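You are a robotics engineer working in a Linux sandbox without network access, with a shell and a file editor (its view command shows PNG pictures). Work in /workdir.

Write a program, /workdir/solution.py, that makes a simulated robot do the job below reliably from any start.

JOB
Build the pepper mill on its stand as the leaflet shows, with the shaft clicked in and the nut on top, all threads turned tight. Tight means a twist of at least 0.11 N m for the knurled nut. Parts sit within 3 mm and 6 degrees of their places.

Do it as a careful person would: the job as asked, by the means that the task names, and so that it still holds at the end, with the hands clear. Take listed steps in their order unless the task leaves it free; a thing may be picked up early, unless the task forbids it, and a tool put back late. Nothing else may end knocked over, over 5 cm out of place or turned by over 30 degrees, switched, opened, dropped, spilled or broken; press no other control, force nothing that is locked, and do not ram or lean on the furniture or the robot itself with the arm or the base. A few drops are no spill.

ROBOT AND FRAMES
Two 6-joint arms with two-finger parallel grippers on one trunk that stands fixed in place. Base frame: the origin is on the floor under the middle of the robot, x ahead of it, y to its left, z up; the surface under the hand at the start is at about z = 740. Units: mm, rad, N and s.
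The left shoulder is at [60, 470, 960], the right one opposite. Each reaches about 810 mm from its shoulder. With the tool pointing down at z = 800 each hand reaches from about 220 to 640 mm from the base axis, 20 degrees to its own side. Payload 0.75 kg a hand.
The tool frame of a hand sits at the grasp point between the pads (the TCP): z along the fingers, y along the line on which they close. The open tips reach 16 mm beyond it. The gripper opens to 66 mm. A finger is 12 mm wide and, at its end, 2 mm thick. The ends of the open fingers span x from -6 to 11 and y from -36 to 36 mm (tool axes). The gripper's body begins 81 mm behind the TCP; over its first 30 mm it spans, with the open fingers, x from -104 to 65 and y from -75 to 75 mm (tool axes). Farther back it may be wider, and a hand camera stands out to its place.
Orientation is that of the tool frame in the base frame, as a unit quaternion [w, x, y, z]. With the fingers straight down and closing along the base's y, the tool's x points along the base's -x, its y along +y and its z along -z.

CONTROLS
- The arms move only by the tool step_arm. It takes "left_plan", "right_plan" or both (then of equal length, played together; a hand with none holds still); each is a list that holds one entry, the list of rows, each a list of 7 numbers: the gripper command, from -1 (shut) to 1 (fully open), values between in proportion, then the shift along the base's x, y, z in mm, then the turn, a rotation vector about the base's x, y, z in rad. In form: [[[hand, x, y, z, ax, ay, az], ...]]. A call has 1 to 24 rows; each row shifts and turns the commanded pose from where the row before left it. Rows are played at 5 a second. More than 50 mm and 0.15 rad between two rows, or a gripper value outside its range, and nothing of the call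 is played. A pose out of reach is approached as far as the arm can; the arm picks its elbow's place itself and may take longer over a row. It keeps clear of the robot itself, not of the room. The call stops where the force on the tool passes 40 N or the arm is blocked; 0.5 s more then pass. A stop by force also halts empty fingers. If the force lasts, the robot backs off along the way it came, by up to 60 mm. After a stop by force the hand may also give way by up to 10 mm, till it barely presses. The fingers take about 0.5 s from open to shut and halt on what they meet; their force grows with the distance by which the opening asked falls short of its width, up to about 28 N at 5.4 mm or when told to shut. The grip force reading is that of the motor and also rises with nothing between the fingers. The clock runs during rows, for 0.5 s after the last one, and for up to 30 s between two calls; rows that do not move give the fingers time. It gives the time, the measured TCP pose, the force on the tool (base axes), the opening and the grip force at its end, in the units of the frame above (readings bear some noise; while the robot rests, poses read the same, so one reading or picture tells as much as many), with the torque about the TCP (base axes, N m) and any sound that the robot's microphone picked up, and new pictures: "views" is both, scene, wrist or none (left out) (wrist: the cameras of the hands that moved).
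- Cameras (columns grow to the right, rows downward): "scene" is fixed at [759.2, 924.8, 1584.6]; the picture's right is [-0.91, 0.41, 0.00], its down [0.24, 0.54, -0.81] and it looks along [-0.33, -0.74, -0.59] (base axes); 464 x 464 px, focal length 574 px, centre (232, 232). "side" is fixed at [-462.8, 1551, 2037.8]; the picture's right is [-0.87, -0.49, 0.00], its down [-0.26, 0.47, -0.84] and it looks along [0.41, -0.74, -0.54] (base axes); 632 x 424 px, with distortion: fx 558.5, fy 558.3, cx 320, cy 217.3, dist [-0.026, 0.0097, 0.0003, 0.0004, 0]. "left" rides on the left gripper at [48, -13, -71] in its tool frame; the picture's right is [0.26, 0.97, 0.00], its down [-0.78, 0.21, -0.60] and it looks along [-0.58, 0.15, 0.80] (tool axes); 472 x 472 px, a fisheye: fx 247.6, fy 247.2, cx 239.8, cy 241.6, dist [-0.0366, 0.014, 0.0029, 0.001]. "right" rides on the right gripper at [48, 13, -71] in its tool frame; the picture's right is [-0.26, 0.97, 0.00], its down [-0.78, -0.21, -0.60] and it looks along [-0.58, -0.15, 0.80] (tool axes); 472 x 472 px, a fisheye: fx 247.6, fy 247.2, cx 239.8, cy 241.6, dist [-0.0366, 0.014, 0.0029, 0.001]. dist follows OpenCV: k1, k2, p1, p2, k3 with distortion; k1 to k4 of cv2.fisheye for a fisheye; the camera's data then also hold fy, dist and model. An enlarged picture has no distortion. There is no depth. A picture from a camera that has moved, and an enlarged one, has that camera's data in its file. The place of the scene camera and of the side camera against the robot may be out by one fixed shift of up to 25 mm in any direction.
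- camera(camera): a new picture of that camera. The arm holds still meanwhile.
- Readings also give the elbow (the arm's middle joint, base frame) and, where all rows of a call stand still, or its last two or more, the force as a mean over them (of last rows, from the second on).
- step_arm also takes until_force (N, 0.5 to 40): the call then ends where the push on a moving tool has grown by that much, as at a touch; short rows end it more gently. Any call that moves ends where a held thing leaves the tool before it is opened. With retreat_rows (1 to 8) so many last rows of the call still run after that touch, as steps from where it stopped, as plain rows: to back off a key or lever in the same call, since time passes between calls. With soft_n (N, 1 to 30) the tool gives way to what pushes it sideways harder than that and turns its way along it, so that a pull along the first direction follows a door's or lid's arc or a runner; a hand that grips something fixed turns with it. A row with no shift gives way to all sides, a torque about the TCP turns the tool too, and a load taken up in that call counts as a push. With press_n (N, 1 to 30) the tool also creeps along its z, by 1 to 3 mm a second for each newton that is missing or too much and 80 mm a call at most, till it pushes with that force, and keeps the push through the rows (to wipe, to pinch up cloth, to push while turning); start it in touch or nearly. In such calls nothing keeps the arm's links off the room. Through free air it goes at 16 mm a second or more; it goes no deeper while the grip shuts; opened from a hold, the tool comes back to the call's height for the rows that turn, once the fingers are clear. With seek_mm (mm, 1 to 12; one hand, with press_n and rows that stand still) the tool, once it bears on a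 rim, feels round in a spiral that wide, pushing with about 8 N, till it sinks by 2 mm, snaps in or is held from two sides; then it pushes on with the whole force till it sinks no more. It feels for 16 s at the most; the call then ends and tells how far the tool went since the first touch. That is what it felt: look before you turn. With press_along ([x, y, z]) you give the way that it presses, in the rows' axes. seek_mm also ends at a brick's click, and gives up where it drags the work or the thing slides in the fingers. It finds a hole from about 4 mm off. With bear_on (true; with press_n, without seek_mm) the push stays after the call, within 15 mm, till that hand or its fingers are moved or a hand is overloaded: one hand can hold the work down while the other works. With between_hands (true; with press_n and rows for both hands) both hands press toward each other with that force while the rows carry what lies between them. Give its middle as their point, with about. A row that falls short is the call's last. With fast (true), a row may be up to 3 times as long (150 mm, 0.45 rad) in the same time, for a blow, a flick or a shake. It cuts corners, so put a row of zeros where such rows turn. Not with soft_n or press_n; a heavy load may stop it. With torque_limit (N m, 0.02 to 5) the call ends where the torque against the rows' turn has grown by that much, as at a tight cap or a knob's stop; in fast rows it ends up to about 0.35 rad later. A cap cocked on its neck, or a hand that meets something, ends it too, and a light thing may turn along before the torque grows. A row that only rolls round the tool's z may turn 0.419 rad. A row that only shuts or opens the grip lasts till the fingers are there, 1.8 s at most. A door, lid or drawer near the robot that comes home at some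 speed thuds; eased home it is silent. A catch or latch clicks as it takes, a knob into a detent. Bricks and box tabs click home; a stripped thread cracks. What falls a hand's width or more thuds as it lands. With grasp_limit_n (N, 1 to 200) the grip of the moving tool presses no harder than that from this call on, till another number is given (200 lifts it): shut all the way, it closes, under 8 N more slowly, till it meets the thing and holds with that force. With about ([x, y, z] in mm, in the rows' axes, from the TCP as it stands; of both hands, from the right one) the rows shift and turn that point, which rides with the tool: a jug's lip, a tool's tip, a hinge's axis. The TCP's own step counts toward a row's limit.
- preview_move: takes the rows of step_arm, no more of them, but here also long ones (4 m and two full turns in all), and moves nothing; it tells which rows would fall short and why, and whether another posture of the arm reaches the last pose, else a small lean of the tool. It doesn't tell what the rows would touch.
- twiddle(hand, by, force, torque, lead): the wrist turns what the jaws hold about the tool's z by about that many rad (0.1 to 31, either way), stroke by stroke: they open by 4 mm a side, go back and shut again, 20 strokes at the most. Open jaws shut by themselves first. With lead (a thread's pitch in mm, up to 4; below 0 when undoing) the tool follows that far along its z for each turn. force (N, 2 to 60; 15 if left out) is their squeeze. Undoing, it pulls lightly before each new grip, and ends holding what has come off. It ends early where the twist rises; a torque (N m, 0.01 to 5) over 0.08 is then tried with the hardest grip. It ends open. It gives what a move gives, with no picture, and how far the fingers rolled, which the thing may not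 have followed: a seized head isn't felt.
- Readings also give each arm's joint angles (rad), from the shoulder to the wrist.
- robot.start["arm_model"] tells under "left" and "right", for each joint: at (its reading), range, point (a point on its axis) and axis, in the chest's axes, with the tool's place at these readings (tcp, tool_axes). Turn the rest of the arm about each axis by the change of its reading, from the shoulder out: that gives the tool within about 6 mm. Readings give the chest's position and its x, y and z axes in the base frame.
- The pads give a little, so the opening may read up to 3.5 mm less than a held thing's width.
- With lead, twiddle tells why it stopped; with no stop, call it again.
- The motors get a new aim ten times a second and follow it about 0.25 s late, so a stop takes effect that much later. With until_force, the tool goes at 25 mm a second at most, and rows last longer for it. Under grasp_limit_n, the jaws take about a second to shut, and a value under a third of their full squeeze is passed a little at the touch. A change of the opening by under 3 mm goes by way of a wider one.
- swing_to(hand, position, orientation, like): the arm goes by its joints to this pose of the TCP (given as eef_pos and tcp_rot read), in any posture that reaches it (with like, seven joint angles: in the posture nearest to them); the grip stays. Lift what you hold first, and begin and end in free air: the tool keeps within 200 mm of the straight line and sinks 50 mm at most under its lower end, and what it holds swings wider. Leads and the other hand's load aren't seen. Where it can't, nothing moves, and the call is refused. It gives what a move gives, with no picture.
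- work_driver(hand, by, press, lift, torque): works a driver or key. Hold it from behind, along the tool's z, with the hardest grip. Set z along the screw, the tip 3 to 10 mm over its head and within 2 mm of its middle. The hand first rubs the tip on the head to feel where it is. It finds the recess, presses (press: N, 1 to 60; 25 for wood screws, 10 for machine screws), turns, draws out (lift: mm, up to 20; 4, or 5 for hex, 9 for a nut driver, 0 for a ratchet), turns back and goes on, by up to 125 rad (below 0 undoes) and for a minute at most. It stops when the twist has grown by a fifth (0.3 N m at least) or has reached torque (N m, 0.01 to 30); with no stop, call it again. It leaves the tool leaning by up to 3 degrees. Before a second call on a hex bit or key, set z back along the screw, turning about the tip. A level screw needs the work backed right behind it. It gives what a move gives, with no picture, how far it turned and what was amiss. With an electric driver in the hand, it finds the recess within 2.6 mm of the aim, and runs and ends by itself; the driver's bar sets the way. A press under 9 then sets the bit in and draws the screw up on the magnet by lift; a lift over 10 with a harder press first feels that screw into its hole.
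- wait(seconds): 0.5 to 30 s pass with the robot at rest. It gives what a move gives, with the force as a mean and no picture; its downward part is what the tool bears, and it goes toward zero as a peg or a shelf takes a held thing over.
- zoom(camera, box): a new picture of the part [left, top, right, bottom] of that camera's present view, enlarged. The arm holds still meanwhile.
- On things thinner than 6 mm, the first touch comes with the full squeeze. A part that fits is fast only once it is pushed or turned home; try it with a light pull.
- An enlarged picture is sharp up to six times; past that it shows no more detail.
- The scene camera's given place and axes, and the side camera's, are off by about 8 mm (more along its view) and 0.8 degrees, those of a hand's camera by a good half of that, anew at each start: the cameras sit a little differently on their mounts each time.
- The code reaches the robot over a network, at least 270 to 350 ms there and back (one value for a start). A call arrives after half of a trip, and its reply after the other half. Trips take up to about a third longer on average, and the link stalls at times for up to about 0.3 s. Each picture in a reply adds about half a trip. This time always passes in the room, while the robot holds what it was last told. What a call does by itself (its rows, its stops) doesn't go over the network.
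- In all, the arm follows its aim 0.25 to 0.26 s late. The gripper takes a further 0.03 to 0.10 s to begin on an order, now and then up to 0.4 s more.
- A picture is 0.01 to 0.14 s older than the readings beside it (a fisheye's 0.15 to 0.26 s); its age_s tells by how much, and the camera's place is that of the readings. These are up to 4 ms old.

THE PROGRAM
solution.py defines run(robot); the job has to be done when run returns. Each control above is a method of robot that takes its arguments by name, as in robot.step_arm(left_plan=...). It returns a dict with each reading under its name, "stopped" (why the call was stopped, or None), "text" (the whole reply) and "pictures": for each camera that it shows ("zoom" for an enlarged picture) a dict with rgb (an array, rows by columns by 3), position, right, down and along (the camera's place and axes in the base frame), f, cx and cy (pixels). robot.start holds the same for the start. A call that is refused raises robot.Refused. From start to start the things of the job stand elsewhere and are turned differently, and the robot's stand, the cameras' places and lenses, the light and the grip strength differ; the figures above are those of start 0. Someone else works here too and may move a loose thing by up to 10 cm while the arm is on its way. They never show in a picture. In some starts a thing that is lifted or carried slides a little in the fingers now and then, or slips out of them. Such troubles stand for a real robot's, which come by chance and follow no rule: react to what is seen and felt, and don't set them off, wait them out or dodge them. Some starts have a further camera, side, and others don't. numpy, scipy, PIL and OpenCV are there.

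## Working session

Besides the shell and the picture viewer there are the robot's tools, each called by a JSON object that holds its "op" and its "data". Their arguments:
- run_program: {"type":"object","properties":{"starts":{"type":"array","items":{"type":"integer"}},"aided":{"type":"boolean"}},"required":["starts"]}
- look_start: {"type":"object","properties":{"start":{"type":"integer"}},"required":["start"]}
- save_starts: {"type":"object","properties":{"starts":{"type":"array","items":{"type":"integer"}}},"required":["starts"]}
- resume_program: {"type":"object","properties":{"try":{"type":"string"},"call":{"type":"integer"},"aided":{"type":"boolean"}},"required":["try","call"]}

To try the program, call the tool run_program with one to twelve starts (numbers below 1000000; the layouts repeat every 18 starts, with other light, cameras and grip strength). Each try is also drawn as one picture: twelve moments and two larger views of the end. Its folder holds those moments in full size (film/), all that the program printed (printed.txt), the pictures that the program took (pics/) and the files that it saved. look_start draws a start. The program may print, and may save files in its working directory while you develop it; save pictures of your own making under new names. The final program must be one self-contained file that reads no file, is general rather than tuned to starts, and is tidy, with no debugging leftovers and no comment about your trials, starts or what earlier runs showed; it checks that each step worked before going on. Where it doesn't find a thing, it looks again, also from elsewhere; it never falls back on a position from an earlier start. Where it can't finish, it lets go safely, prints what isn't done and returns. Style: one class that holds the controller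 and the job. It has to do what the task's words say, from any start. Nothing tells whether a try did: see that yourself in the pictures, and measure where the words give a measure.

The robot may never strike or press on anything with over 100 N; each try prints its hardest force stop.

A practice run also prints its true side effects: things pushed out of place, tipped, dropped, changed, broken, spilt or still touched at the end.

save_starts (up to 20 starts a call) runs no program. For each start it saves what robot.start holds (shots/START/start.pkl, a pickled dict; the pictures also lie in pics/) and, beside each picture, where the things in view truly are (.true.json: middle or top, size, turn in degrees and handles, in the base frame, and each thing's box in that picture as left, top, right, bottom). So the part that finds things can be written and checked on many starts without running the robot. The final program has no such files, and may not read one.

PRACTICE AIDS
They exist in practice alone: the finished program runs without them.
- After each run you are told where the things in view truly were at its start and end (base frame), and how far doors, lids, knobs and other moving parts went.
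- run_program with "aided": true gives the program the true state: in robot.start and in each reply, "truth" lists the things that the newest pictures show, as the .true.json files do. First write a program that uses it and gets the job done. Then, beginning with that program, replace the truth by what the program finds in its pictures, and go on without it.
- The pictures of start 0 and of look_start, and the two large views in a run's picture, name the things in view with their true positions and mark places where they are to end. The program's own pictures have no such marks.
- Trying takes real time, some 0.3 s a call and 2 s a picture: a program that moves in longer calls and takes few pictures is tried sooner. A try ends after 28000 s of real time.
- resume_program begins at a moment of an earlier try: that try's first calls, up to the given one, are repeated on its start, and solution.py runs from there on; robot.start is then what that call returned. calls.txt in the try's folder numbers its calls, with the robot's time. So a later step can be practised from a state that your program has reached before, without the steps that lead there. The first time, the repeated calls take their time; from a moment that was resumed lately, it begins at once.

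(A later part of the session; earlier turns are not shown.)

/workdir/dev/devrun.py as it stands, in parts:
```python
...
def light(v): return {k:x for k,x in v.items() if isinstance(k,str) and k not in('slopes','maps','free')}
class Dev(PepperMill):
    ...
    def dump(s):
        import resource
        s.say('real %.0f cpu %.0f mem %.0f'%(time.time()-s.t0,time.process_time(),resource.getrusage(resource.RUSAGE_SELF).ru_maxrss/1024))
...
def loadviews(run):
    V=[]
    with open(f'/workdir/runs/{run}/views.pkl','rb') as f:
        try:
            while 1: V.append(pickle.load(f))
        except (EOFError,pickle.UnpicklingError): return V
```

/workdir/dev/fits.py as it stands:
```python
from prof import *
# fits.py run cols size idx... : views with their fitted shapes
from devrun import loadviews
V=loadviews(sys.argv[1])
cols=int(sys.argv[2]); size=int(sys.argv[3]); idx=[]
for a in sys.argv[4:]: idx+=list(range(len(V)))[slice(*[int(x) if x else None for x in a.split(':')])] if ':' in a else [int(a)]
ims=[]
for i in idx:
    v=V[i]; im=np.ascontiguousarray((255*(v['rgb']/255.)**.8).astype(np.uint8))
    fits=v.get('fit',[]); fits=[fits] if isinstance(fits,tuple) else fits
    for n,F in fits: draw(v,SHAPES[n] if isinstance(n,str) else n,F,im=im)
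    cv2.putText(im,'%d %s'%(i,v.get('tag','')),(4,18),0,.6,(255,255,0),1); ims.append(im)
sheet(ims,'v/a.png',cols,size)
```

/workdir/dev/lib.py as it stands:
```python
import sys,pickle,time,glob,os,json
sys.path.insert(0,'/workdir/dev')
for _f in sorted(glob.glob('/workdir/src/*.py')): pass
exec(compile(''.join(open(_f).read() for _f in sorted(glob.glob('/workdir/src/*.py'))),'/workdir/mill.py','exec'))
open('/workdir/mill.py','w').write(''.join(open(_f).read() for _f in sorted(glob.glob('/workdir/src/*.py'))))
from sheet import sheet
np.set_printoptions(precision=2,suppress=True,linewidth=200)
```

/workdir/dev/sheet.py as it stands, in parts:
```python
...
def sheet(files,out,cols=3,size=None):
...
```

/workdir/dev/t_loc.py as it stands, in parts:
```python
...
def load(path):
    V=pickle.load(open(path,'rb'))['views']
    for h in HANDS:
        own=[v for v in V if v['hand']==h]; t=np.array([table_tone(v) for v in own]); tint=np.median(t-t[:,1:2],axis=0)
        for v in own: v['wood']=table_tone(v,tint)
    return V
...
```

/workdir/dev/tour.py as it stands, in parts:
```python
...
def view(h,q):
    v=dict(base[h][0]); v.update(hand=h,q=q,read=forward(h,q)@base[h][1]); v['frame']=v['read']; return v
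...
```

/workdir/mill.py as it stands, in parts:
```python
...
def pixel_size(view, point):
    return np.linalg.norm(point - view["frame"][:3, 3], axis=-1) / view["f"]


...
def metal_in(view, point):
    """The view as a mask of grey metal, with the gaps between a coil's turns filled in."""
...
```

```bash
cd /workdir; W=260 dev/lg 021_start9 REFUSED | head -3;  dev/lg 021_start0 | grep -v -E "at grip|shut|CHECK" | cut -c1-150 | sed -n '/inspect spring/,$p' | head -70
```

```text
[364 552s] REFUSED swing_to swing_to was refused: it found no way there; nothing moved [546. 50. 930.] [0.71 0.71 0. 1.03 -0.01 0.84 -0.04] [0.56 1.03 0.96 -0.59 0.55 -2.25] [-0.04 -0.4 1.82 -0. 1.7 -0.04]
[485 748s] REFUSED swing_to swing_to was refused: it found no way there; nothing moved [378. -95. 1044.] [0.91 0.85 0. 0.43 0.5 1.36 2.38] [0.73 0.87 0.95 -0.25 1.09 0.54] [-0.04 -0.4 1.82 -0. 1.7 -0.04]
[486 748s] REFUSED swing_to swing_to was refused: it found no way there; nothing moved [482. 42. 813.] [0.61 0.82 0. 1.32 0.9 0.76 1.61] [0.73 0.87 0.95 -0.25 1.09 0.54] [-0.04 -0.4 1.82 -0. 1.7 -0.04]
[181 283s] inspect spring e[10.3 6.4 -10.9] lean 90.2/0 score 0.63 0.19 right v [52, 53]
[181 283s] plan spring inf left [3.5 -0. 7.86] lean 170 False
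[181 283s] TROUBLE no grip on the spring is within reach
[185 308s] inspect spring e[10.1 5.4 -8.7] lean 90.1/0 score 0.64 0.16 right v [54, 55]
[185 308s] plan spring 18.81469533592766 right [-8.99 -8.99 20.29] lean 70 False
[189 315s] grasp spring e[6.6 5.3 -8.6] lean 89.8/0 score 0.14 [-3.5 -0.1 0.1 -0. 0. -0.] right v [56]
[194 321s] in hand spring e[7.6 3.4 -8.7] lean 88.9/0 score 0.08 [0.6 0.4 0.2 -0. -0. 0.] right v [57]
[194 321s] in hand spring e[1.2 -1.2 -4.6] lean 88.4/0 score 0.11 [-5.5 0.8 -6.2 -0. -0.6 0.] right v [58]
[194 321s] TROUBLE the spring cannot be set down in this grip
[227 367s] everywhere spring [(array([394., -251.]), np.float64(0.58)), (array([330., -231.]), np.float64(0.75)), (array([364., 274.]), np.float64(0.5
[230 382s] step_arm ['heard: thud']
[235 390s] inspect spring e[73.2 63.5 5.1] lean 29.6/90 score -0.20 0.03 right v [71, 72]
[244 404s] inspect spring e[-24.4 80.4 8.3] lean 90.1/90 score 0.31 0.11 right v [73, 74]
[276 447s] again spring [(array([395., -246.]), np.float64(0.64)), (array([364., 274.]), np.float64(0.42)), (array([365., 274.]), np.float64(0.38)), (
[283 464s] inspect spring e[42. -130.4 2.4] lean 89.9/90 score 0.35 0.12 right v [87, 88]
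[290 475s] inspect spring e[-98.5 120.5 13.] lean 90.0/90 score 0.43 0.14 right v [89, 90]
[290 475s] TROUBLE the spring is nowhere to be found
[297 486s] inspect spring e[-175.3 117.5 5.] lean 0.0/90 score -0.34 0.01 right v [91, 92]
[301 491s] nearby spring [(array([633., -112.]), np.float64(0.39)), (array([554., -69.]), np.float64(0.36)), (array([624., -187.]), np.float64(0.5)), 
[308 506s] inspect spring e[-42.8 17.7 2.9] lean 0.0/90 score -0.28 0.04 right v [95, 96]
[315 516s] inspect spring e[-99.2 120.1 15.2] lean 90.0/90 score 0.26 0.11 right v [97, 98]
[348 561s] everywhere spring [(array([394., -247.]), np.float64(0.64)), (array([365., 274.]), np.float64(0.64)), (array([365., 275.]), np.float64(0.53
[354 576s] inspect spring e[42.1 -130.7 1.6] lean 90.0/90 score 0.38 0.13 right v [111, 112]
[358 581s] inspect spring e[6.7 5. -5.9] lean 89.6/90 score 0.43 0.12 right v [113, 114]
[390 625s] again spring [(array([395., -248.]), np.float64(0.61)), (array([332., -231.]), np.float64(0.61)), (array([365., -753.]), np.float64(0.26)),
[396 640s] inspect spring e[46.6 -137.1 3.6] lean 116.6/90 score 0.26 0.09 right v [127, 128]
[400 647s] inspect spring e[-87. -34.5 5.9] lean 0.2/90 score 0.35 0.14 right v [129, 130]
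[400 647s] TROUBLE the spring is nowhere to be found
[407 658s] inspect spring e[-23.9 78.3 10.8] lean 89.9/90 score 0.40 0.14 right v [131, 132]
[417 675s] inspect spring e[60.8 268.3 -0.9] lean 90.1/90 score 0.31 0.15 left v [133, 134]
[425 687s] nearby spring [(array([660., -195.]), np.float64(0.31)), (array([642., -115.]), np.float64(0.39)), (array([555., -65.]), np.float64(0.33)),
[433 703s] inspect spring e[-25.1 77.9 12.6] lean 89.8/90 score 0.39 0.13 right v [137, 138]
[437 708s] inspect spring e[5.3 5.5 -2.8] lean 89.6/90 score 0.39 0.04 right v [139, 140]
[469 751s] everywhere spring [(array([399., -251.]), np.float64(0.47)), (array([332., -231.]), np.float64(0.66)), (array([350., 308.]), np.float64(0.2
[477 771s] inspect spring e[48.2 3.7 3.6] lean 89.9/90 score 0.19 0.13 right v [153, 154]
[483 781s] inspect spring e[-85.5 -34.5 5.4] lean 0.1/90 score 0.29 0.11 right v [155, 156]
[515 824s] again spring [(array([392., -251.]), np.float64(0.59)), (array([363., -747.]), np.float64(0.48)), (array([352., 308.]), np.float64(0.26)), 
[521 840s] inspect spring e[46.8 -137. 2.5] lean 116.3/90 score 0.57 0.16 right v [169, 170]
[521 840s] plan spring inf left [3.5 -0. 7.86] lean 170 False
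[521 840s] TROUBLE no grip on the spring is within reach
[525 859s] inspect spring e[48.5 -136.1 -0.4] lean 122.4/90 score 0.62 0.18 right v [171, 172]
[525 859s] plan spring inf left [3.5 -0. 7.86] lean 170 False
[525 859s] TROUBLE no grip on the spring is within reach
[529 881s] inspect spring e[42. -129.5 0.4] lean 90.0/90 score 0.38 0.13 right v [173, 174]
[534 888s] nearby spring [(array([660., -197.]), np.float64(0.69)), (array([706., -317.]), np.float64(0.5)), (array([767., -131.]), np.float64(0.56)),
[538 895s] inspect spring e[6.5 5.2 -5.7] lean 89.6/90 score 0.03 0.16 right v [177, 178]
[545 907s] inspect spring e[92.2 57.4 1.7] lean 0.1/90 score -0.12 0.04 right v [179, 180]
[577 950s] everywhere spring [(array([395., -246.]), np.float64(0.68)), (array([330., -227.]), np.float64(0.91)), (array([358., -748.]), np.float64(0.
[582 963s] inspect spring e[-88.2 -34.4 6.5] lean 0.3/90 score 0.27 0.11 right v [193, 194]
[587 969s] inspect spring e[-300.6 -555.7 -10.2] lean 0.8/90 score 0.33 0.13 right v [195, 196]
[619 1012s] again spring [(array([396., -246.]), np.float64(0.66)), (array([332., -231.]), np.float64(0.72)), (array([363., -752.]), np.float64(0.37))
[624 1026s] inspect spring e[-86.7 -34.6 6.] lean 0.0/90 score 0.25 0.11 right v [209, 210]
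[631 1037s] inspect spring e[-24.4 79.4 9.9] lean 90.2/90 score 0.30 0.10 right v [211, 212]
[631 1037s] TROUBLE the spring is nowhere to be found
[638 1048s] inspect spring e[6. 6.2 -3.9] lean 89.4/90 score 0.31 0.05 right v [213, 214]
[646 1060s] inspect spring e[-99.1 120.9 14.4] lean 90.0/90 score 0.40 0.13 right v [215, 216]
[651 1067s] nearby spring [(array([660., -194.]), np.float64(0.43)), (array([573., -227.]), np.float64(0.23)), (array([740., -124.]), np.float64(0.43)
[656 1078s] inspect spring e[42.2 -129.6 0.8] lean 90.0/90 score 0.46 0.14 right v [219, 220]
[662 1086s] inspect spring e[44.2 -85.2 28.7] lean 90.0/90 score 0.05 0.08 right v [221, 222]
[694 1130s] everywhere spring [(array([391., -254.]), np.float64(0.65)), (array([332., -231.]), np.float64(0.69)), (array([364., 291.]), np.float64(0.
[699 1143s] inspect spring e[-87.2 -34.5 5.6] lean 0.2/90 score 0.11 0.08 right v [235, 236]
[706 1154s] inspect spring e[-73.8 107.2 12.4] lean 90.0/90 score 0.32 0.13 right v [237, 238]
[739 1199s] again spring [(array([396., -247.]), np.float64(0.7)), (array([331., -228.]), np.float64(0.84)), (array([362., -747.]), np.float64(0.4)), 
[745 1214s] inspect spring e[46.8 -136.6 0.7] lean 63.8/90 score 0.51 0.14 right v [251, 252]
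[745 1214s] plan spring inf left [3.5 -0. 7.86] lean 170 False
[745 1214s] TROUBLE no grip on the spring is within reach
[745 1214s] Traceback (most recent call last):
 File "/workdir/dev/devrun.py", line 56, in guarded
 try: f()
 ~^^
```

```bash
cd /workdir; rm -f v/a.png; python3 dev/fits.py 021_start0 5 300 52:59 113 114 139 140 177 178 87 88; dev/lg 021_start0 | sed -n '/grasp spring/,/thud/p' | cut -c1-170 | head -20
```

```text
[189 315s] grasp spring e[6.6 5.3 -8.6] lean 89.8/0 score 0.14 [-3.5 -0.1 0.1 -0. 0. -0.] right v [56]
[191 318s] at grip right [386.1 -17.7 756.3] [-0.3 0.1 1.1 -0.1 -0.1 0.2] F [-0.1, 0.4, 3.8] M [-0.25, 0.06, -0.04] o 22.5 0.1
[192 320s] shut right [385.9 -17. 756.] [-0.5 0.8 0.8 -0. -0. 0.7] F [-1.6, -2.5, 4.4] M [0.02, -0.09, 0.02] o 11.0 27.9
[194 321s] in hand spring e[7.6 3.4 -8.7] lean 88.9/0 score 0.08 [0.6 0.4 0.2 -0. -0. 0.] right v [57]
[194 321s] in hand spring e[1.2 -1.2 -4.6] lean 88.4/0 score 0.11 [-5.5 0.8 -6.2 -0. -0.6 0.] right v [58]
[194 321s] CHECKPOINT held_spring real 602 cpu 86
[194 321s] TROUBLE the spring cannot be set down in this grip
[227 367s] everywhere spring [(array([394., -251.]), np.float64(0.58)), (array([330., -231.]), np.float64(0.75)), (array([364., 274.]), np.float64(0.56)), (array([632., -
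[230 382s] step_arm ['heard: thud']
```

View /workdir/v/a.png

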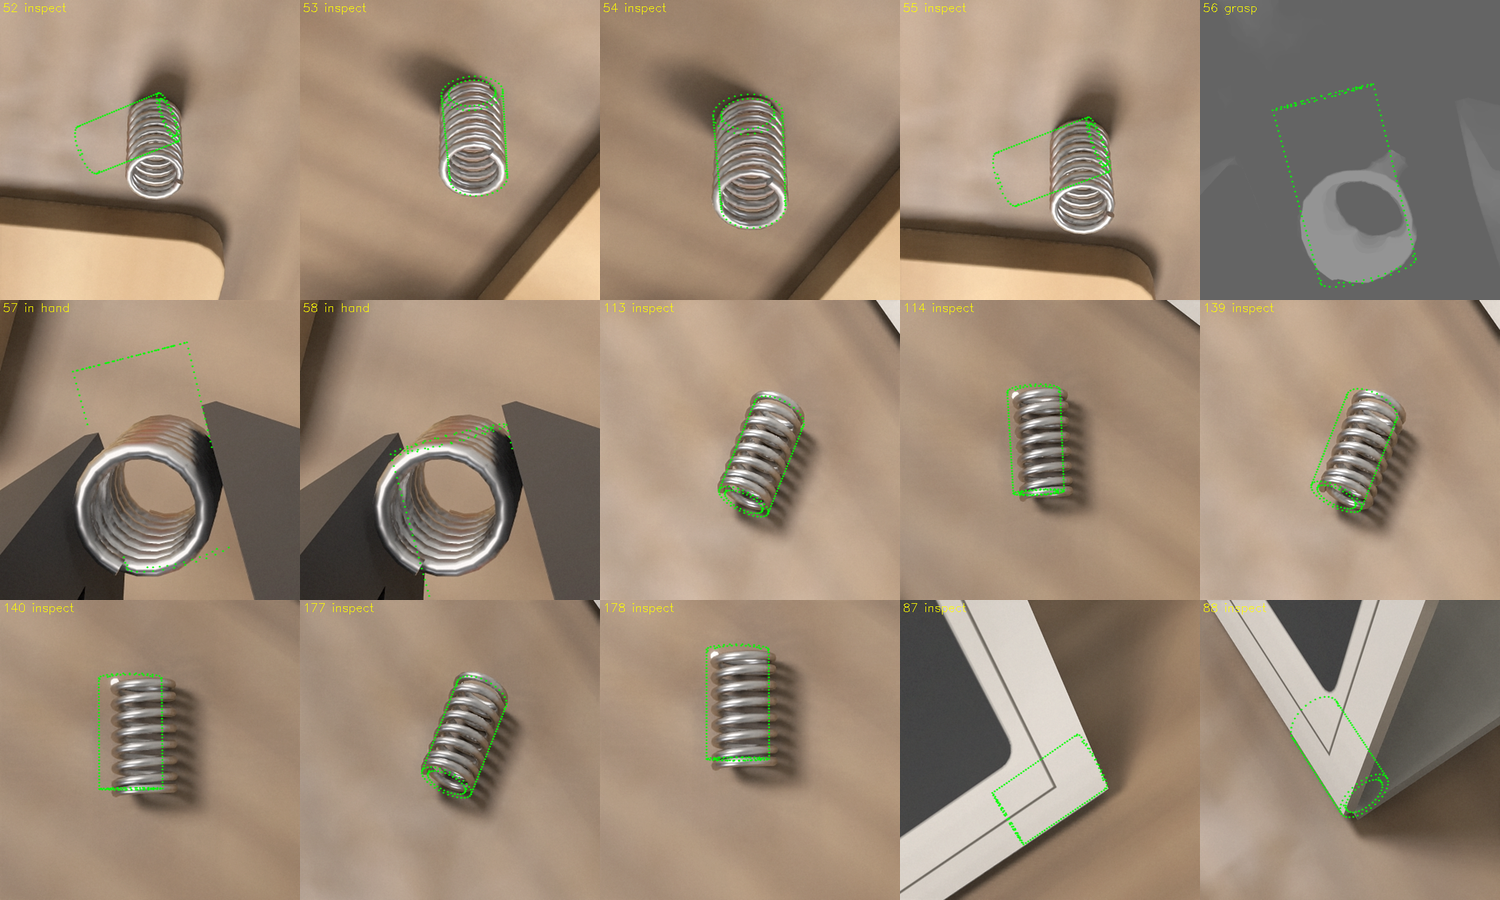

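```bash
cd /workdir; cat > dev/t_spr4.py <<'EOF'
from devrun import *
from prof import draw
def springsets():
    S=[]
    V=loadviews('021_start0')
    for a in (52,54,113,139,177): S.append(V[a:a+2])
    for r in('021_start16','021_start9','021_start8'):
        V=[v for v in loadviews(r) if v.get('tag')=='inspect' and v['fit'][0][0]=='spring']; S.append(V[:2])
    for r in sorted(glob.glob('runs/014_*')):
        V=[light(v) for v in pickle.load(open(r+'/log.pkl','rb'))['views'] if 'fit' in v and v['fit'][0]=='spring']
        for v in V: v['fit']=[v['fit']]
        if V: S.append(V[:2])
    return S
if __name__=='__main__':
    pickle.dump(springsets(),open('/tmp/spr.pkl','wb'))
    S=pickle.load(open('/tmp/spr.pkl','rb')); ims=[]
    def texture(view,point):
        size=pixel_size(view,point); tone=np.log(view['rgb'].astype(np.float32).mean(-1)+30)
        band=np.abs(cv2.GaussianBlur(tone,(0,0),0.15/size)-cv2.GaussianBlur(tone,(0,0),0.6/size))
        el=lambda mm:cv2.getStructuringElement(cv2.MORPH_ELLIPSE,(2*round(mm/size)+1,)*2)
        m=cv2.morphologyEx(cv2.morphologyEx(band,cv2.MORPH_CLOSE,el(1.3)),cv2.MORPH_OPEN,el(2.5))
        return np.clip((m-0.04)/0.08,0,1)
    for V in S[:1]+S[2:]:
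        for v in V[:2]:
            p=v['fit'][0][1][:3,3]; m=np.clip((metal_in(v,p)['rgb'][...,0]-80.)/50,0,1); t=texture(v,p)
            im=v['rgb'].copy()
            for k,c in((m,(0,0,255)),(t,(0,255,0))): cv2.drawContours(im,cv2.findContours((k>.5).astype(np.uint8),cv2.RETR_LIST,cv2.CHAIN_APPROX_NONE)[0],-1,c,2)
            ims.append(im)
    print(len(ims),ims[0].shape); sheet(ims,'v/a.png',7,240)
EOF
rm -f v/a.png; python3 dev/t_spr4.py
```

```text
26 (472, 472, 3)
```

View /workdir/v/a.png

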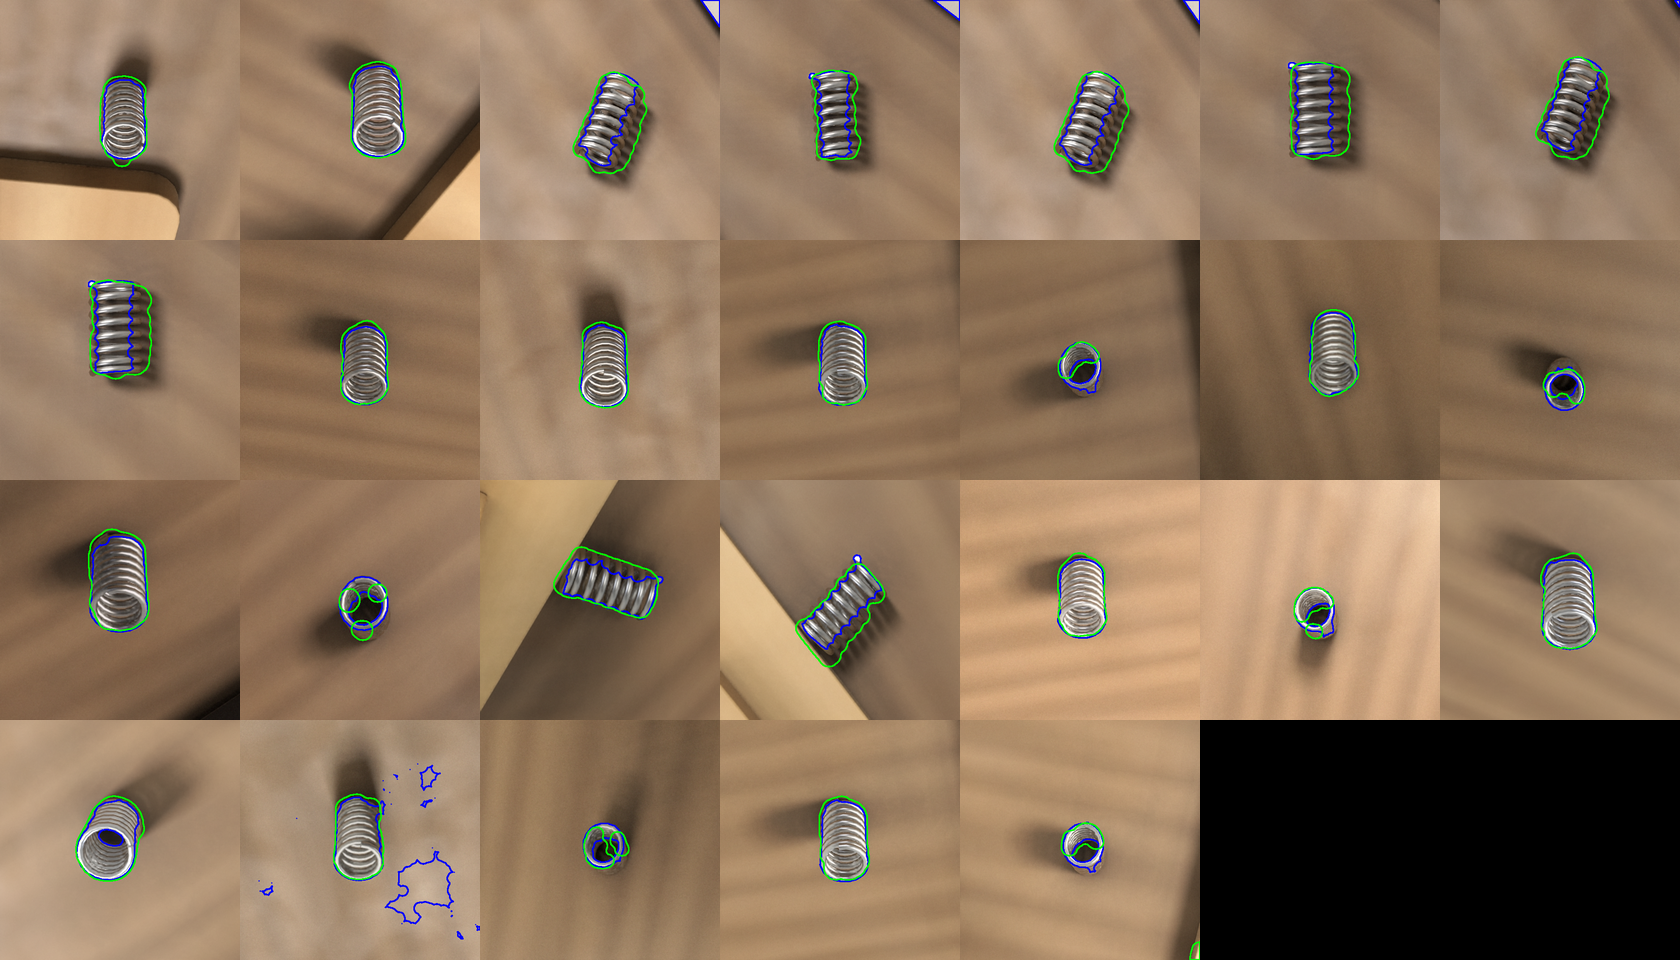

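```bash
cd /workdir; ls; ls src dev runs; wc -l src/*.py; cat solution.py
```

```text
dev
mill.py
pics
runs
shots
solution.py
src
src_bak1
src_bak2
start0
v
dev:
__pycache__
ba.py
base.py
crop.py
devrun.py
fing.py
fits.py
fric.py
kfit.py
kin.py
lay.py
lg
lib.py
mkck.py
ortho.py
ov.py
ov2.py
prof.py
prof2.py
prof3.py
seq.py
sheet.py
show.py
t_b.py
t_body.py
t_cal.py
t_cal2.py
t_conf.py
t_conf2.py
t_dbg.py
t_feat.py
t_feat2.py
t_fing.py
t_fing2.py
t_fing3.py
t_fing4.py
t_hand.py
t_id.py
t_loc.py
t_map.py
t_map2.py
t_meas.py
t_meas2.py
t_plan.py
t_plan2.py
t_relay.py
t_relay2.py
t_spots.py
t_spr.py
t_spr2.py
t_spr3.py
t_spr4.py
t_tip.py
t_wood.py
tour.py

runs:
002_start13
003_start9
004_start9
005_start5
005_start9
006_start9
008_start0
008_start1
008_start11
008_start13
008_start14
008_start16
008_start2
008_start4
008_start5
008_start7
008_start8
008_start9
009_start9
010_start9
011_start9
012_start9
013_start0
013_start1
013_start11
013_start16
013_start5
013_start7
013_start8
013_start9
014_start1
014_start11
014_start16
014_start7
014_start8
014_start9
015_start0
015_start9
016_start0
017_start16
017_start9
018_start9
019_start16
019_start9
020_start9
021_start0
021_start16
021_start8
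021_start9

src:
a_geo.py
b_cal.py
c_shape.py
d_parts.py
e_find.py
f_plan.py
m_ctl.py
n_plan.py
o_pick.py
p_put.py
q_job.py
   234 src/a_geo.py
   103 src/b_cal.py
   268 src/c_shape.py
    67 src/d_parts.py
   428 src/e_find.py
   103 src/f_plan.py
   231 src/m_ctl.py
   147 src/n_plan.py
   236 src/o_pick.py
   145 src/p_put.py
    54 src/q_job.py
  2016 total
import sys; sys.path.insert(0,'/workdir/dev')
from devrun import *
def run(robot):
    d=Dev(robot); d.stop_at='held_nut'
    def job():
        d.prepare()
        for n in SEATS: d.build_in(n)
    d.guarded(job)
```

```bash
cd /workdir; cat src/a_geo.py src/b_cal.py
```

```text
"""Builds the pepper mill with two soft arms and their hand cameras.

Lengths are in mm. A pose is a 4 x 4 matrix in the base frame.
"""
import itertools
import re
from types import SimpleNamespace

import cv2
import numpy as np
from scipy import ndimage
from scipy.optimize import linear_sum_assignment
from scipy.spatial import ConvexHull
from scipy.spatial.transform import Rotation

HANDS = ("left", "right")
OTHER = {"left": "right", "right": "left"}
SIDE = {"left": -1.0, "right": 1.0}
UP = np.array([0.0, 0.0, 1.0])

# ------------------------------------------------------------------ geometry


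def unit(v):
    v = np.asarray(v, float)
    return v / (np.linalg.norm(v, axis=-1, keepdims=True) + 1e-12)


def pose(place=(0, 0, 0), turn=(0, 0, 0)):
    """The pose with this place and this rotation vector."""
    out = np.eye(4)
    out[:3, :3] = cv2.Rodrigues(np.array(turn, float))[0]
    out[:3, 3] = place
    return out


def turn_of(frame):
    return Rotation.from_matrix(frame[..., :3, :3]).as_rotvec()


def spin(axis, angle):
    """Turns about a coordinate axis, one for each angle."""
    angle = np.asarray(angle, float)
    out = np.zeros(angle.shape + (4, 4)) + np.eye(4)
    i, j = (axis + 1) % 3, (axis + 2) % 3
    out[..., i, i] = out[..., j, j] = np.cos(angle)
    out[..., j, i] = np.sin(angle)
    out[..., i, j] = -np.sin(angle)
    return out


def shift(x=0.0, y=0.0, z=0.0):
    out = np.eye(4)
    out[:3, 3] = x, y, z
    return out


def inverse(frame):
    return np.linalg.inv(frame)


def apply(frame, points):
    return np.asarray(points, float) @ np.swapaxes(frame[..., :3, :3], -1, -2) + (
        frame[..., None, :3, 3] if frame.ndim > 2 else frame[:3, 3])


def nudged(frame, step):
    """The frame shifted by step[:3] and turned about its own origin by step[3:]."""
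    out = pose(turn=step[3:]) @ frame
    out[:3, 3] = frame[:3, 3] + step[:3]
    return out


def gap(start, end):
    """The step that nudges start to end."""
    return np.r_[end[:3, 3] - start[:3, 3], turn_of(end @ inverse(start))]


def between(start, end, count):
    step = gap(start, end)
    return np.array([nudged(start, step * k / count) for k in range(1, count + 1)])


def aligned(frame, axis):
    """The frame turned the shortest way till its z lies along the axis."""
    normal = np.cross(frame[:3, 2], unit(axis))
    angle = np.arctan2(np.linalg.norm(normal), frame[:3, 2] @ unit(axis))
    normal = unit(normal) if np.linalg.norm(normal) > 1e-6 else frame[:3, 0]
    return nudged(frame, np.r_[0, 0, 0, normal * angle])


def lean_of(frame):
    return np.degrees(np.arccos(np.clip(frame[2, 2], -1, 1)))


def yaw_of(frame):
    return np.arctan2(frame[1, 0] - frame[0, 1], frame[0, 0] + frame[1, 1])


def wrap(angle, period=2 * np.pi):
    return (angle + period / 2) % period - period / 2


def skew(v):
    return np.cross(np.eye(3), v[..., None, :])


def hand_turn(heading, lean, camera_on_top=True):
    """Fingers down, then leant by so many degrees toward the heading (rad)."""
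    down = spin(2, heading) @ spin(1, np.pi - np.radians(lean))
    return down @ spin(2, np.pi) if camera_on_top else down


# ------------------------------------------------------------------ the arms

UPPER_ARM = np.array([59.55, 0.0, 300.0])
FOREARM = 300.0
HAND_LENGTH = 199.7
JOINT_LOW = np.array([-3.054, -1.815, 0.035, -3.054, -1.832, -3.054])
JOINT_HIGH = np.array([3.054, 1.221, 3.106, 3.054, 2.199, 3.054])
MAX_OPENING = 66.0


def shoulder_of(hand):
    return np.array([60.0, -470.0 * SIDE[hand], 960.0])


def links(hand, q):
    """Frames of the upper arm, the forearm, the wrist and the tool."""
    q = np.asarray(q, float)
    side = SIDE[hand]
    upper = shift(*shoulder_of(hand)) @ spin(2, side * q[..., 0]) @ spin(1, q[..., 1])
    fore = upper @ shift(*UPPER_ARM) @ spin(1, q[..., 2])
    wrist = fore @ shift(z=FOREARM) @ spin(2, side * q[..., 3]) @ spin(1, q[..., 4])
    return upper, fore, wrist, wrist @ spin(2, side * q[..., 5]) @ shift(z=HAND_LENGTH)


def forward(hand, q):
    return links(hand, q)[3]


def solve_joints(hand, tool, flip):
    """Joint angles for tool poses, with the wrist bent as flip (1 or -1) says; NaN out of reach."""
    side, length = SIDE[hand], np.linalg.norm(UPPER_ARM)
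    crank = np.arctan2(UPPER_ARM[0], UPPER_ARM[2])
    wrist = tool[..., :3, 3] - tool[..., :3, 2] * HAND_LENGTH - shoulder_of(hand)
    cosine = ((wrist ** 2).sum(-1) - length ** 2 - FOREARM ** 2) / (2 * length * FOREARM)
    elbow = np.arccos(np.where(np.abs(cosine) < 1, cosine, np.nan))
    lift = np.arctan2(np.hypot(wrist[..., 0], wrist[..., 1]), wrist[..., 2])
    lift = lift - np.arctan2(FOREARM * np.sin(elbow), length + FOREARM * np.cos(elbow))
    yaw = np.arctan2(wrist[..., 1], wrist[..., 0])
    rest = spin(1, -lift - elbow) @ spin(2, -yaw) @ tool
    return np.stack([
        side * yaw, lift - crank, elbow + crank,
        side * np.arctan2(flip * rest[..., 1, 2], flip * rest[..., 0, 2]),
        flip * np.arccos(np.clip(rest[..., 2, 2], -1, 1)),
        side * np.arctan2(flip * rest[..., 2, 1], -flip * rest[..., 2, 0])], -1)


def within_range(q, margin=0.08):
    return ((q > JOINT_LOW + margin) & (q < JOINT_HIGH - margin)).all(-1)


def loads(hand, q):
    """The lever of the hand's weight about each joint, in units of 100 mm."""
    upper, fore, wrist, tool = links(hand, q)
    weight = tool[..., :3, 3] - 100 * tool[..., :3, 2] - 30 * tool[..., :3, 0]
    hinges = [(upper, 1), (fore, 1), (fore, 2), (wrist, 1), (tool, 2)]
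    levers = [np.cross(weight - f[..., :3, 3], f[..., :3, k])[..., 2] / 100 for f, k in hinges]
    return np.stack([0 * levers[0]] + levers, -1) * [1, 1, 1, SIDE[hand], 1, SIDE[hand]]


def dead_band(hand, q):
    """Middle and half width of the range in which each joint rests beside its command."""
    load = loads(hand, q)
    middle = load * [0, 4.4, 2.2, 2.0, 2.0, 2.0]
    half = np.abs(load) * [0, 3.9, 1.9, 0, 0, 0] + [2.3, 0, 0, 2.8, 4.0, 3.0]
    return middle / 1000, half / 1000


# ------------------------------------------------------------------ cameras


def camera_frame(picture):
    frame = np.eye(4)
    u, _, v = np.linalg.svd(np.stack([picture[k] for k in ("right", "down", "along")], 1))
    frame[:3, :3] = u @ v
    frame[:3, 3] = picture["position"]
    return frame


def fisheye_radius(angle, dist):
    return angle * (1 + sum(k * angle ** (2 * n + 2) for n, k in enumerate(dist)))


def project(view, points):
    """Pixels (column, row) of points in the base frame."""
    frame = view["frame"]
    local = (np.asarray(points, float) - frame[:3, 3]) @ frame[:3, :3]
    if view.get("model") == "fisheye":
        off = np.linalg.norm(local[..., :2], axis=-1, keepdims=True) + 1e-9
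        angle = np.minimum(np.arctan2(off, local[..., 2:]), 1.5)
        flat = local[..., :2] / off * fisheye_radius(angle, view["dist"])
    else:
        flat = local[..., :2] / np.maximum(local[..., 2:], 1e-3)
    return flat * [view["f"], view.get("fy", view["f"])] + [view["cx"] - 0.5, view["cy"] - 0.5]


def bearings(view, pixels):
    """Unit rays through pixels, in the camera's axes."""
    flat = np.asarray(pixels, float) - [view["cx"] - 0.5, view["cy"] - 0.5]
    flat = flat / [view["f"], view.get("fy", view["f"])]
    if view.get("model") != "fisheye":
        return unit(np.concatenate([flat, np.ones_like(flat[..., :1])], -1))
    radius = np.linalg.norm(flat, axis=-1, keepdims=True) + 1e-9
    angle = radius
    for _ in range(6):
        angle = angle * radius / fisheye_radius(angle, view["dist"])
    return np.concatenate([flat / radius * np.sin(angle), np.cos(angle)], -1)


def on_plane(view, pixels, height):
    """Where the rays through pixels meet the level plane at this height."""
    eye = view["frame"][:3, 3]
    rays = bearings(view, pixels) @ view["frame"][:3, :3].T
    return eye + rays * (height - eye[2]) / np.minimum(rays[..., 2:], -1e-3)


def sample(image, pixels):
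    """The image's values at pixels (an array of rows by columns by 2)."""
    return cv2.remap(image, pixels.astype(np.float32), None, cv2.INTER_LINEAR,
                     borderMode=cv2.BORDER_REPLICATE)


# ------------------------------------------------------------------ self-calibration

# An arm's errors: six joint zeros, the bend of five joints under load, the camera's mount.
ERROR_SPREAD = np.r_[np.radians([1, 1, 1, 3, 3, 3]), np.radians([0.05, 0.05, 0.1, 0.1, 0.1]),
                     4, 4, 4, np.radians([0.5, 0.5, 0.5])]


def true_joints(hand, q, errors):
    return q + errors[:6] + loads(hand, q) * np.r_[0, errors[6:11]]


def true_camera(view, errors):
    """Where a hand's camera was for this view, given the errors of its arm."""
    hand, q = view["hand"], view["q"]
    tool = forward(hand, true_joints(hand, q, errors))
    return tool @ nudged(inverse(forward(hand, q)) @ view["read"], errors[11:])


def feature_tracks(views):
    """Rows of (view, point, ray in the camera's axes) for spots that several views show."""
    sift, matcher = cv2.SIFT_create(900, contrastThreshold=0.012), cv2.BFMatcher()
    rays, marks = [], []
    for view in views:
        spots, mark = sift.detectAndCompute(cv2.cvtColor(view["rgb"], cv2.COLOR_RGB2GRAY), view["free"])
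        rays.append(bearings(view, np.array([s.pt for s in spots]) - 0.25))
        marks.append(np.sqrt(mark / mark.sum(1, keepdims=True)))
    group = {}

    def root(key):
        while group.setdefault(key, key) != key:
            key = group[key]
        return key

    for i, j in itertools.combinations(range(len(views)), 2):
        first, second = views[i]["read"], views[j]["read"]
        pairs = np.array([(a.queryIdx, a.trainIdx) for a, b in matcher.knnMatch(marks[i], marks[j], 2)
                          if a.distance < 0.8 * b.distance], int).reshape(-1, 2)
        a, b = rays[i][pairs[:, 0]], rays[j][pairs[:, 1]]
        normal = unit(np.cross(second[:3, 3] - first[:3, 3], a @ first[:3, :3].T))
        near = np.abs((normal * (b @ second[:3, :3].T)).sum(1)) < 0.2
        if near.sum() < 14:
            continue
        a, b = a[near], b[near]
        good = cv2.findEssentialMat(a[:, :2] / a[:, 2:], b[:, :2] / b[:, 2:], np.eye(3),
                                    cv2.USAC_DEFAULT, 0.999, 0.003)[1]
        if good is not None and good.sum() >= 12:
            for u, v in pairs[near][good[:, 0] > 0]:
                group[root((i, u))] = root((j, v))
    tracks = {}
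    for key in list(group):
        tracks.setdefault(root(key), []).append(key)
    tracks = [t for t in tracks.values() if len({i for i, _ in t}) == len(t)]
    return np.array([(i, n, *rays[i][u]) for n, t in enumerate(tracks) for i, u in t]).reshape(-1, 5)


def adjust_arms(views, tracks):
    """Bundle adjustment for both arms' errors.

    Gives the errors, their covariance, the points seen and how many of them fit each view.
    """
    seen, point = tracks[:, 0].astype(int), tracks[:, 1].astype(int)
    size, count = len(ERROR_SPREAD), point.max() + 1
    spread = np.tile(ERROR_SPREAD, 2)
    errors = np.zeros(2 * size)

    def per_point(values):
        total = np.zeros((count,) + values.shape[1:])
        np.add.at(total, point, values)
        return total

    weight = np.ones(len(tracks))
    for tolerance in (0.05, 0.03, 0.02, 0.012, 0.008, 0.005, 0.004, 0.003, 0.002, 0.002, 0.002):
        frames, slopes = np.zeros((len(views), 4, 4)), np.zeros((len(views), 6, 2 * size))
        for n, view in enumerate(views):
            own = HANDS.index(view["hand"]) * size + np.arange(size)
            frames[n] = true_camera(view, errors[own])
            for k, change in zip(own, np.diag(ERROR_SPREAD) * 0.01):
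                slopes[n, :, k] = gap(frames[n], true_camera(view, errors[own] + change)) * 100
        eyes = frames[seen, :3, 3]
        rays = np.einsum("nij,nj->ni", frames[seen, :3, :3], tracks[:, 2:])
        across = np.eye(3) - rays[:, :, None] * rays[:, None, :]
        reach = np.full(len(tracks), 500.0)
        for _ in range(3):
            pull = across * (weight / reach ** 2 + 1e-14)[:, None, None]
            points = np.linalg.solve(per_point(pull) + 1e-16 * np.eye(3), per_point(pull @ eyes[:, :, None]))[..., 0]
            reach = np.maximum(np.linalg.norm(points[point] - eyes, axis=1), 100)
            miss = unit(points[point] - eyes) - rays
            weight = 1 / (1 + (miss ** 2).sum(1) / tolerance ** 2) ** 2
        by_point = across / reach[:, None, None]
        by_error = -by_point @ slopes[seen, :3] + skew(rays) @ slopes[seen, 3:]
        trust = (weight / max(tolerance, 0.003) ** 2)[:, None, None]
        own = np.linalg.inv(per_point(by_point @ by_point * trust) + 1e-8 * np.eye(3))
        mixed = per_point(by_point @ by_error * trust)
        reduced = by_error - by_point @ (own @ mixed)[point]
        reduced, rest = [(x * np.sqrt(trust)).reshape(len(tracks) * 3, -1) for x in (reduced, miss[:, :, None])]
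        covariance = np.linalg.inv(reduced.T @ reduced + np.eye(2 * size))
        errors -= spread * (covariance @ (reduced.T @ rest[:, 0] + errors / spread))
    fits = weight > 0.25
    firm = np.bincount(point[fits], minlength=count) >= 3
    return (dict(zip(HANDS, errors.reshape(2, size))), covariance, points[firm],
            np.bincount(seen[fits], minlength=len(views)))
```

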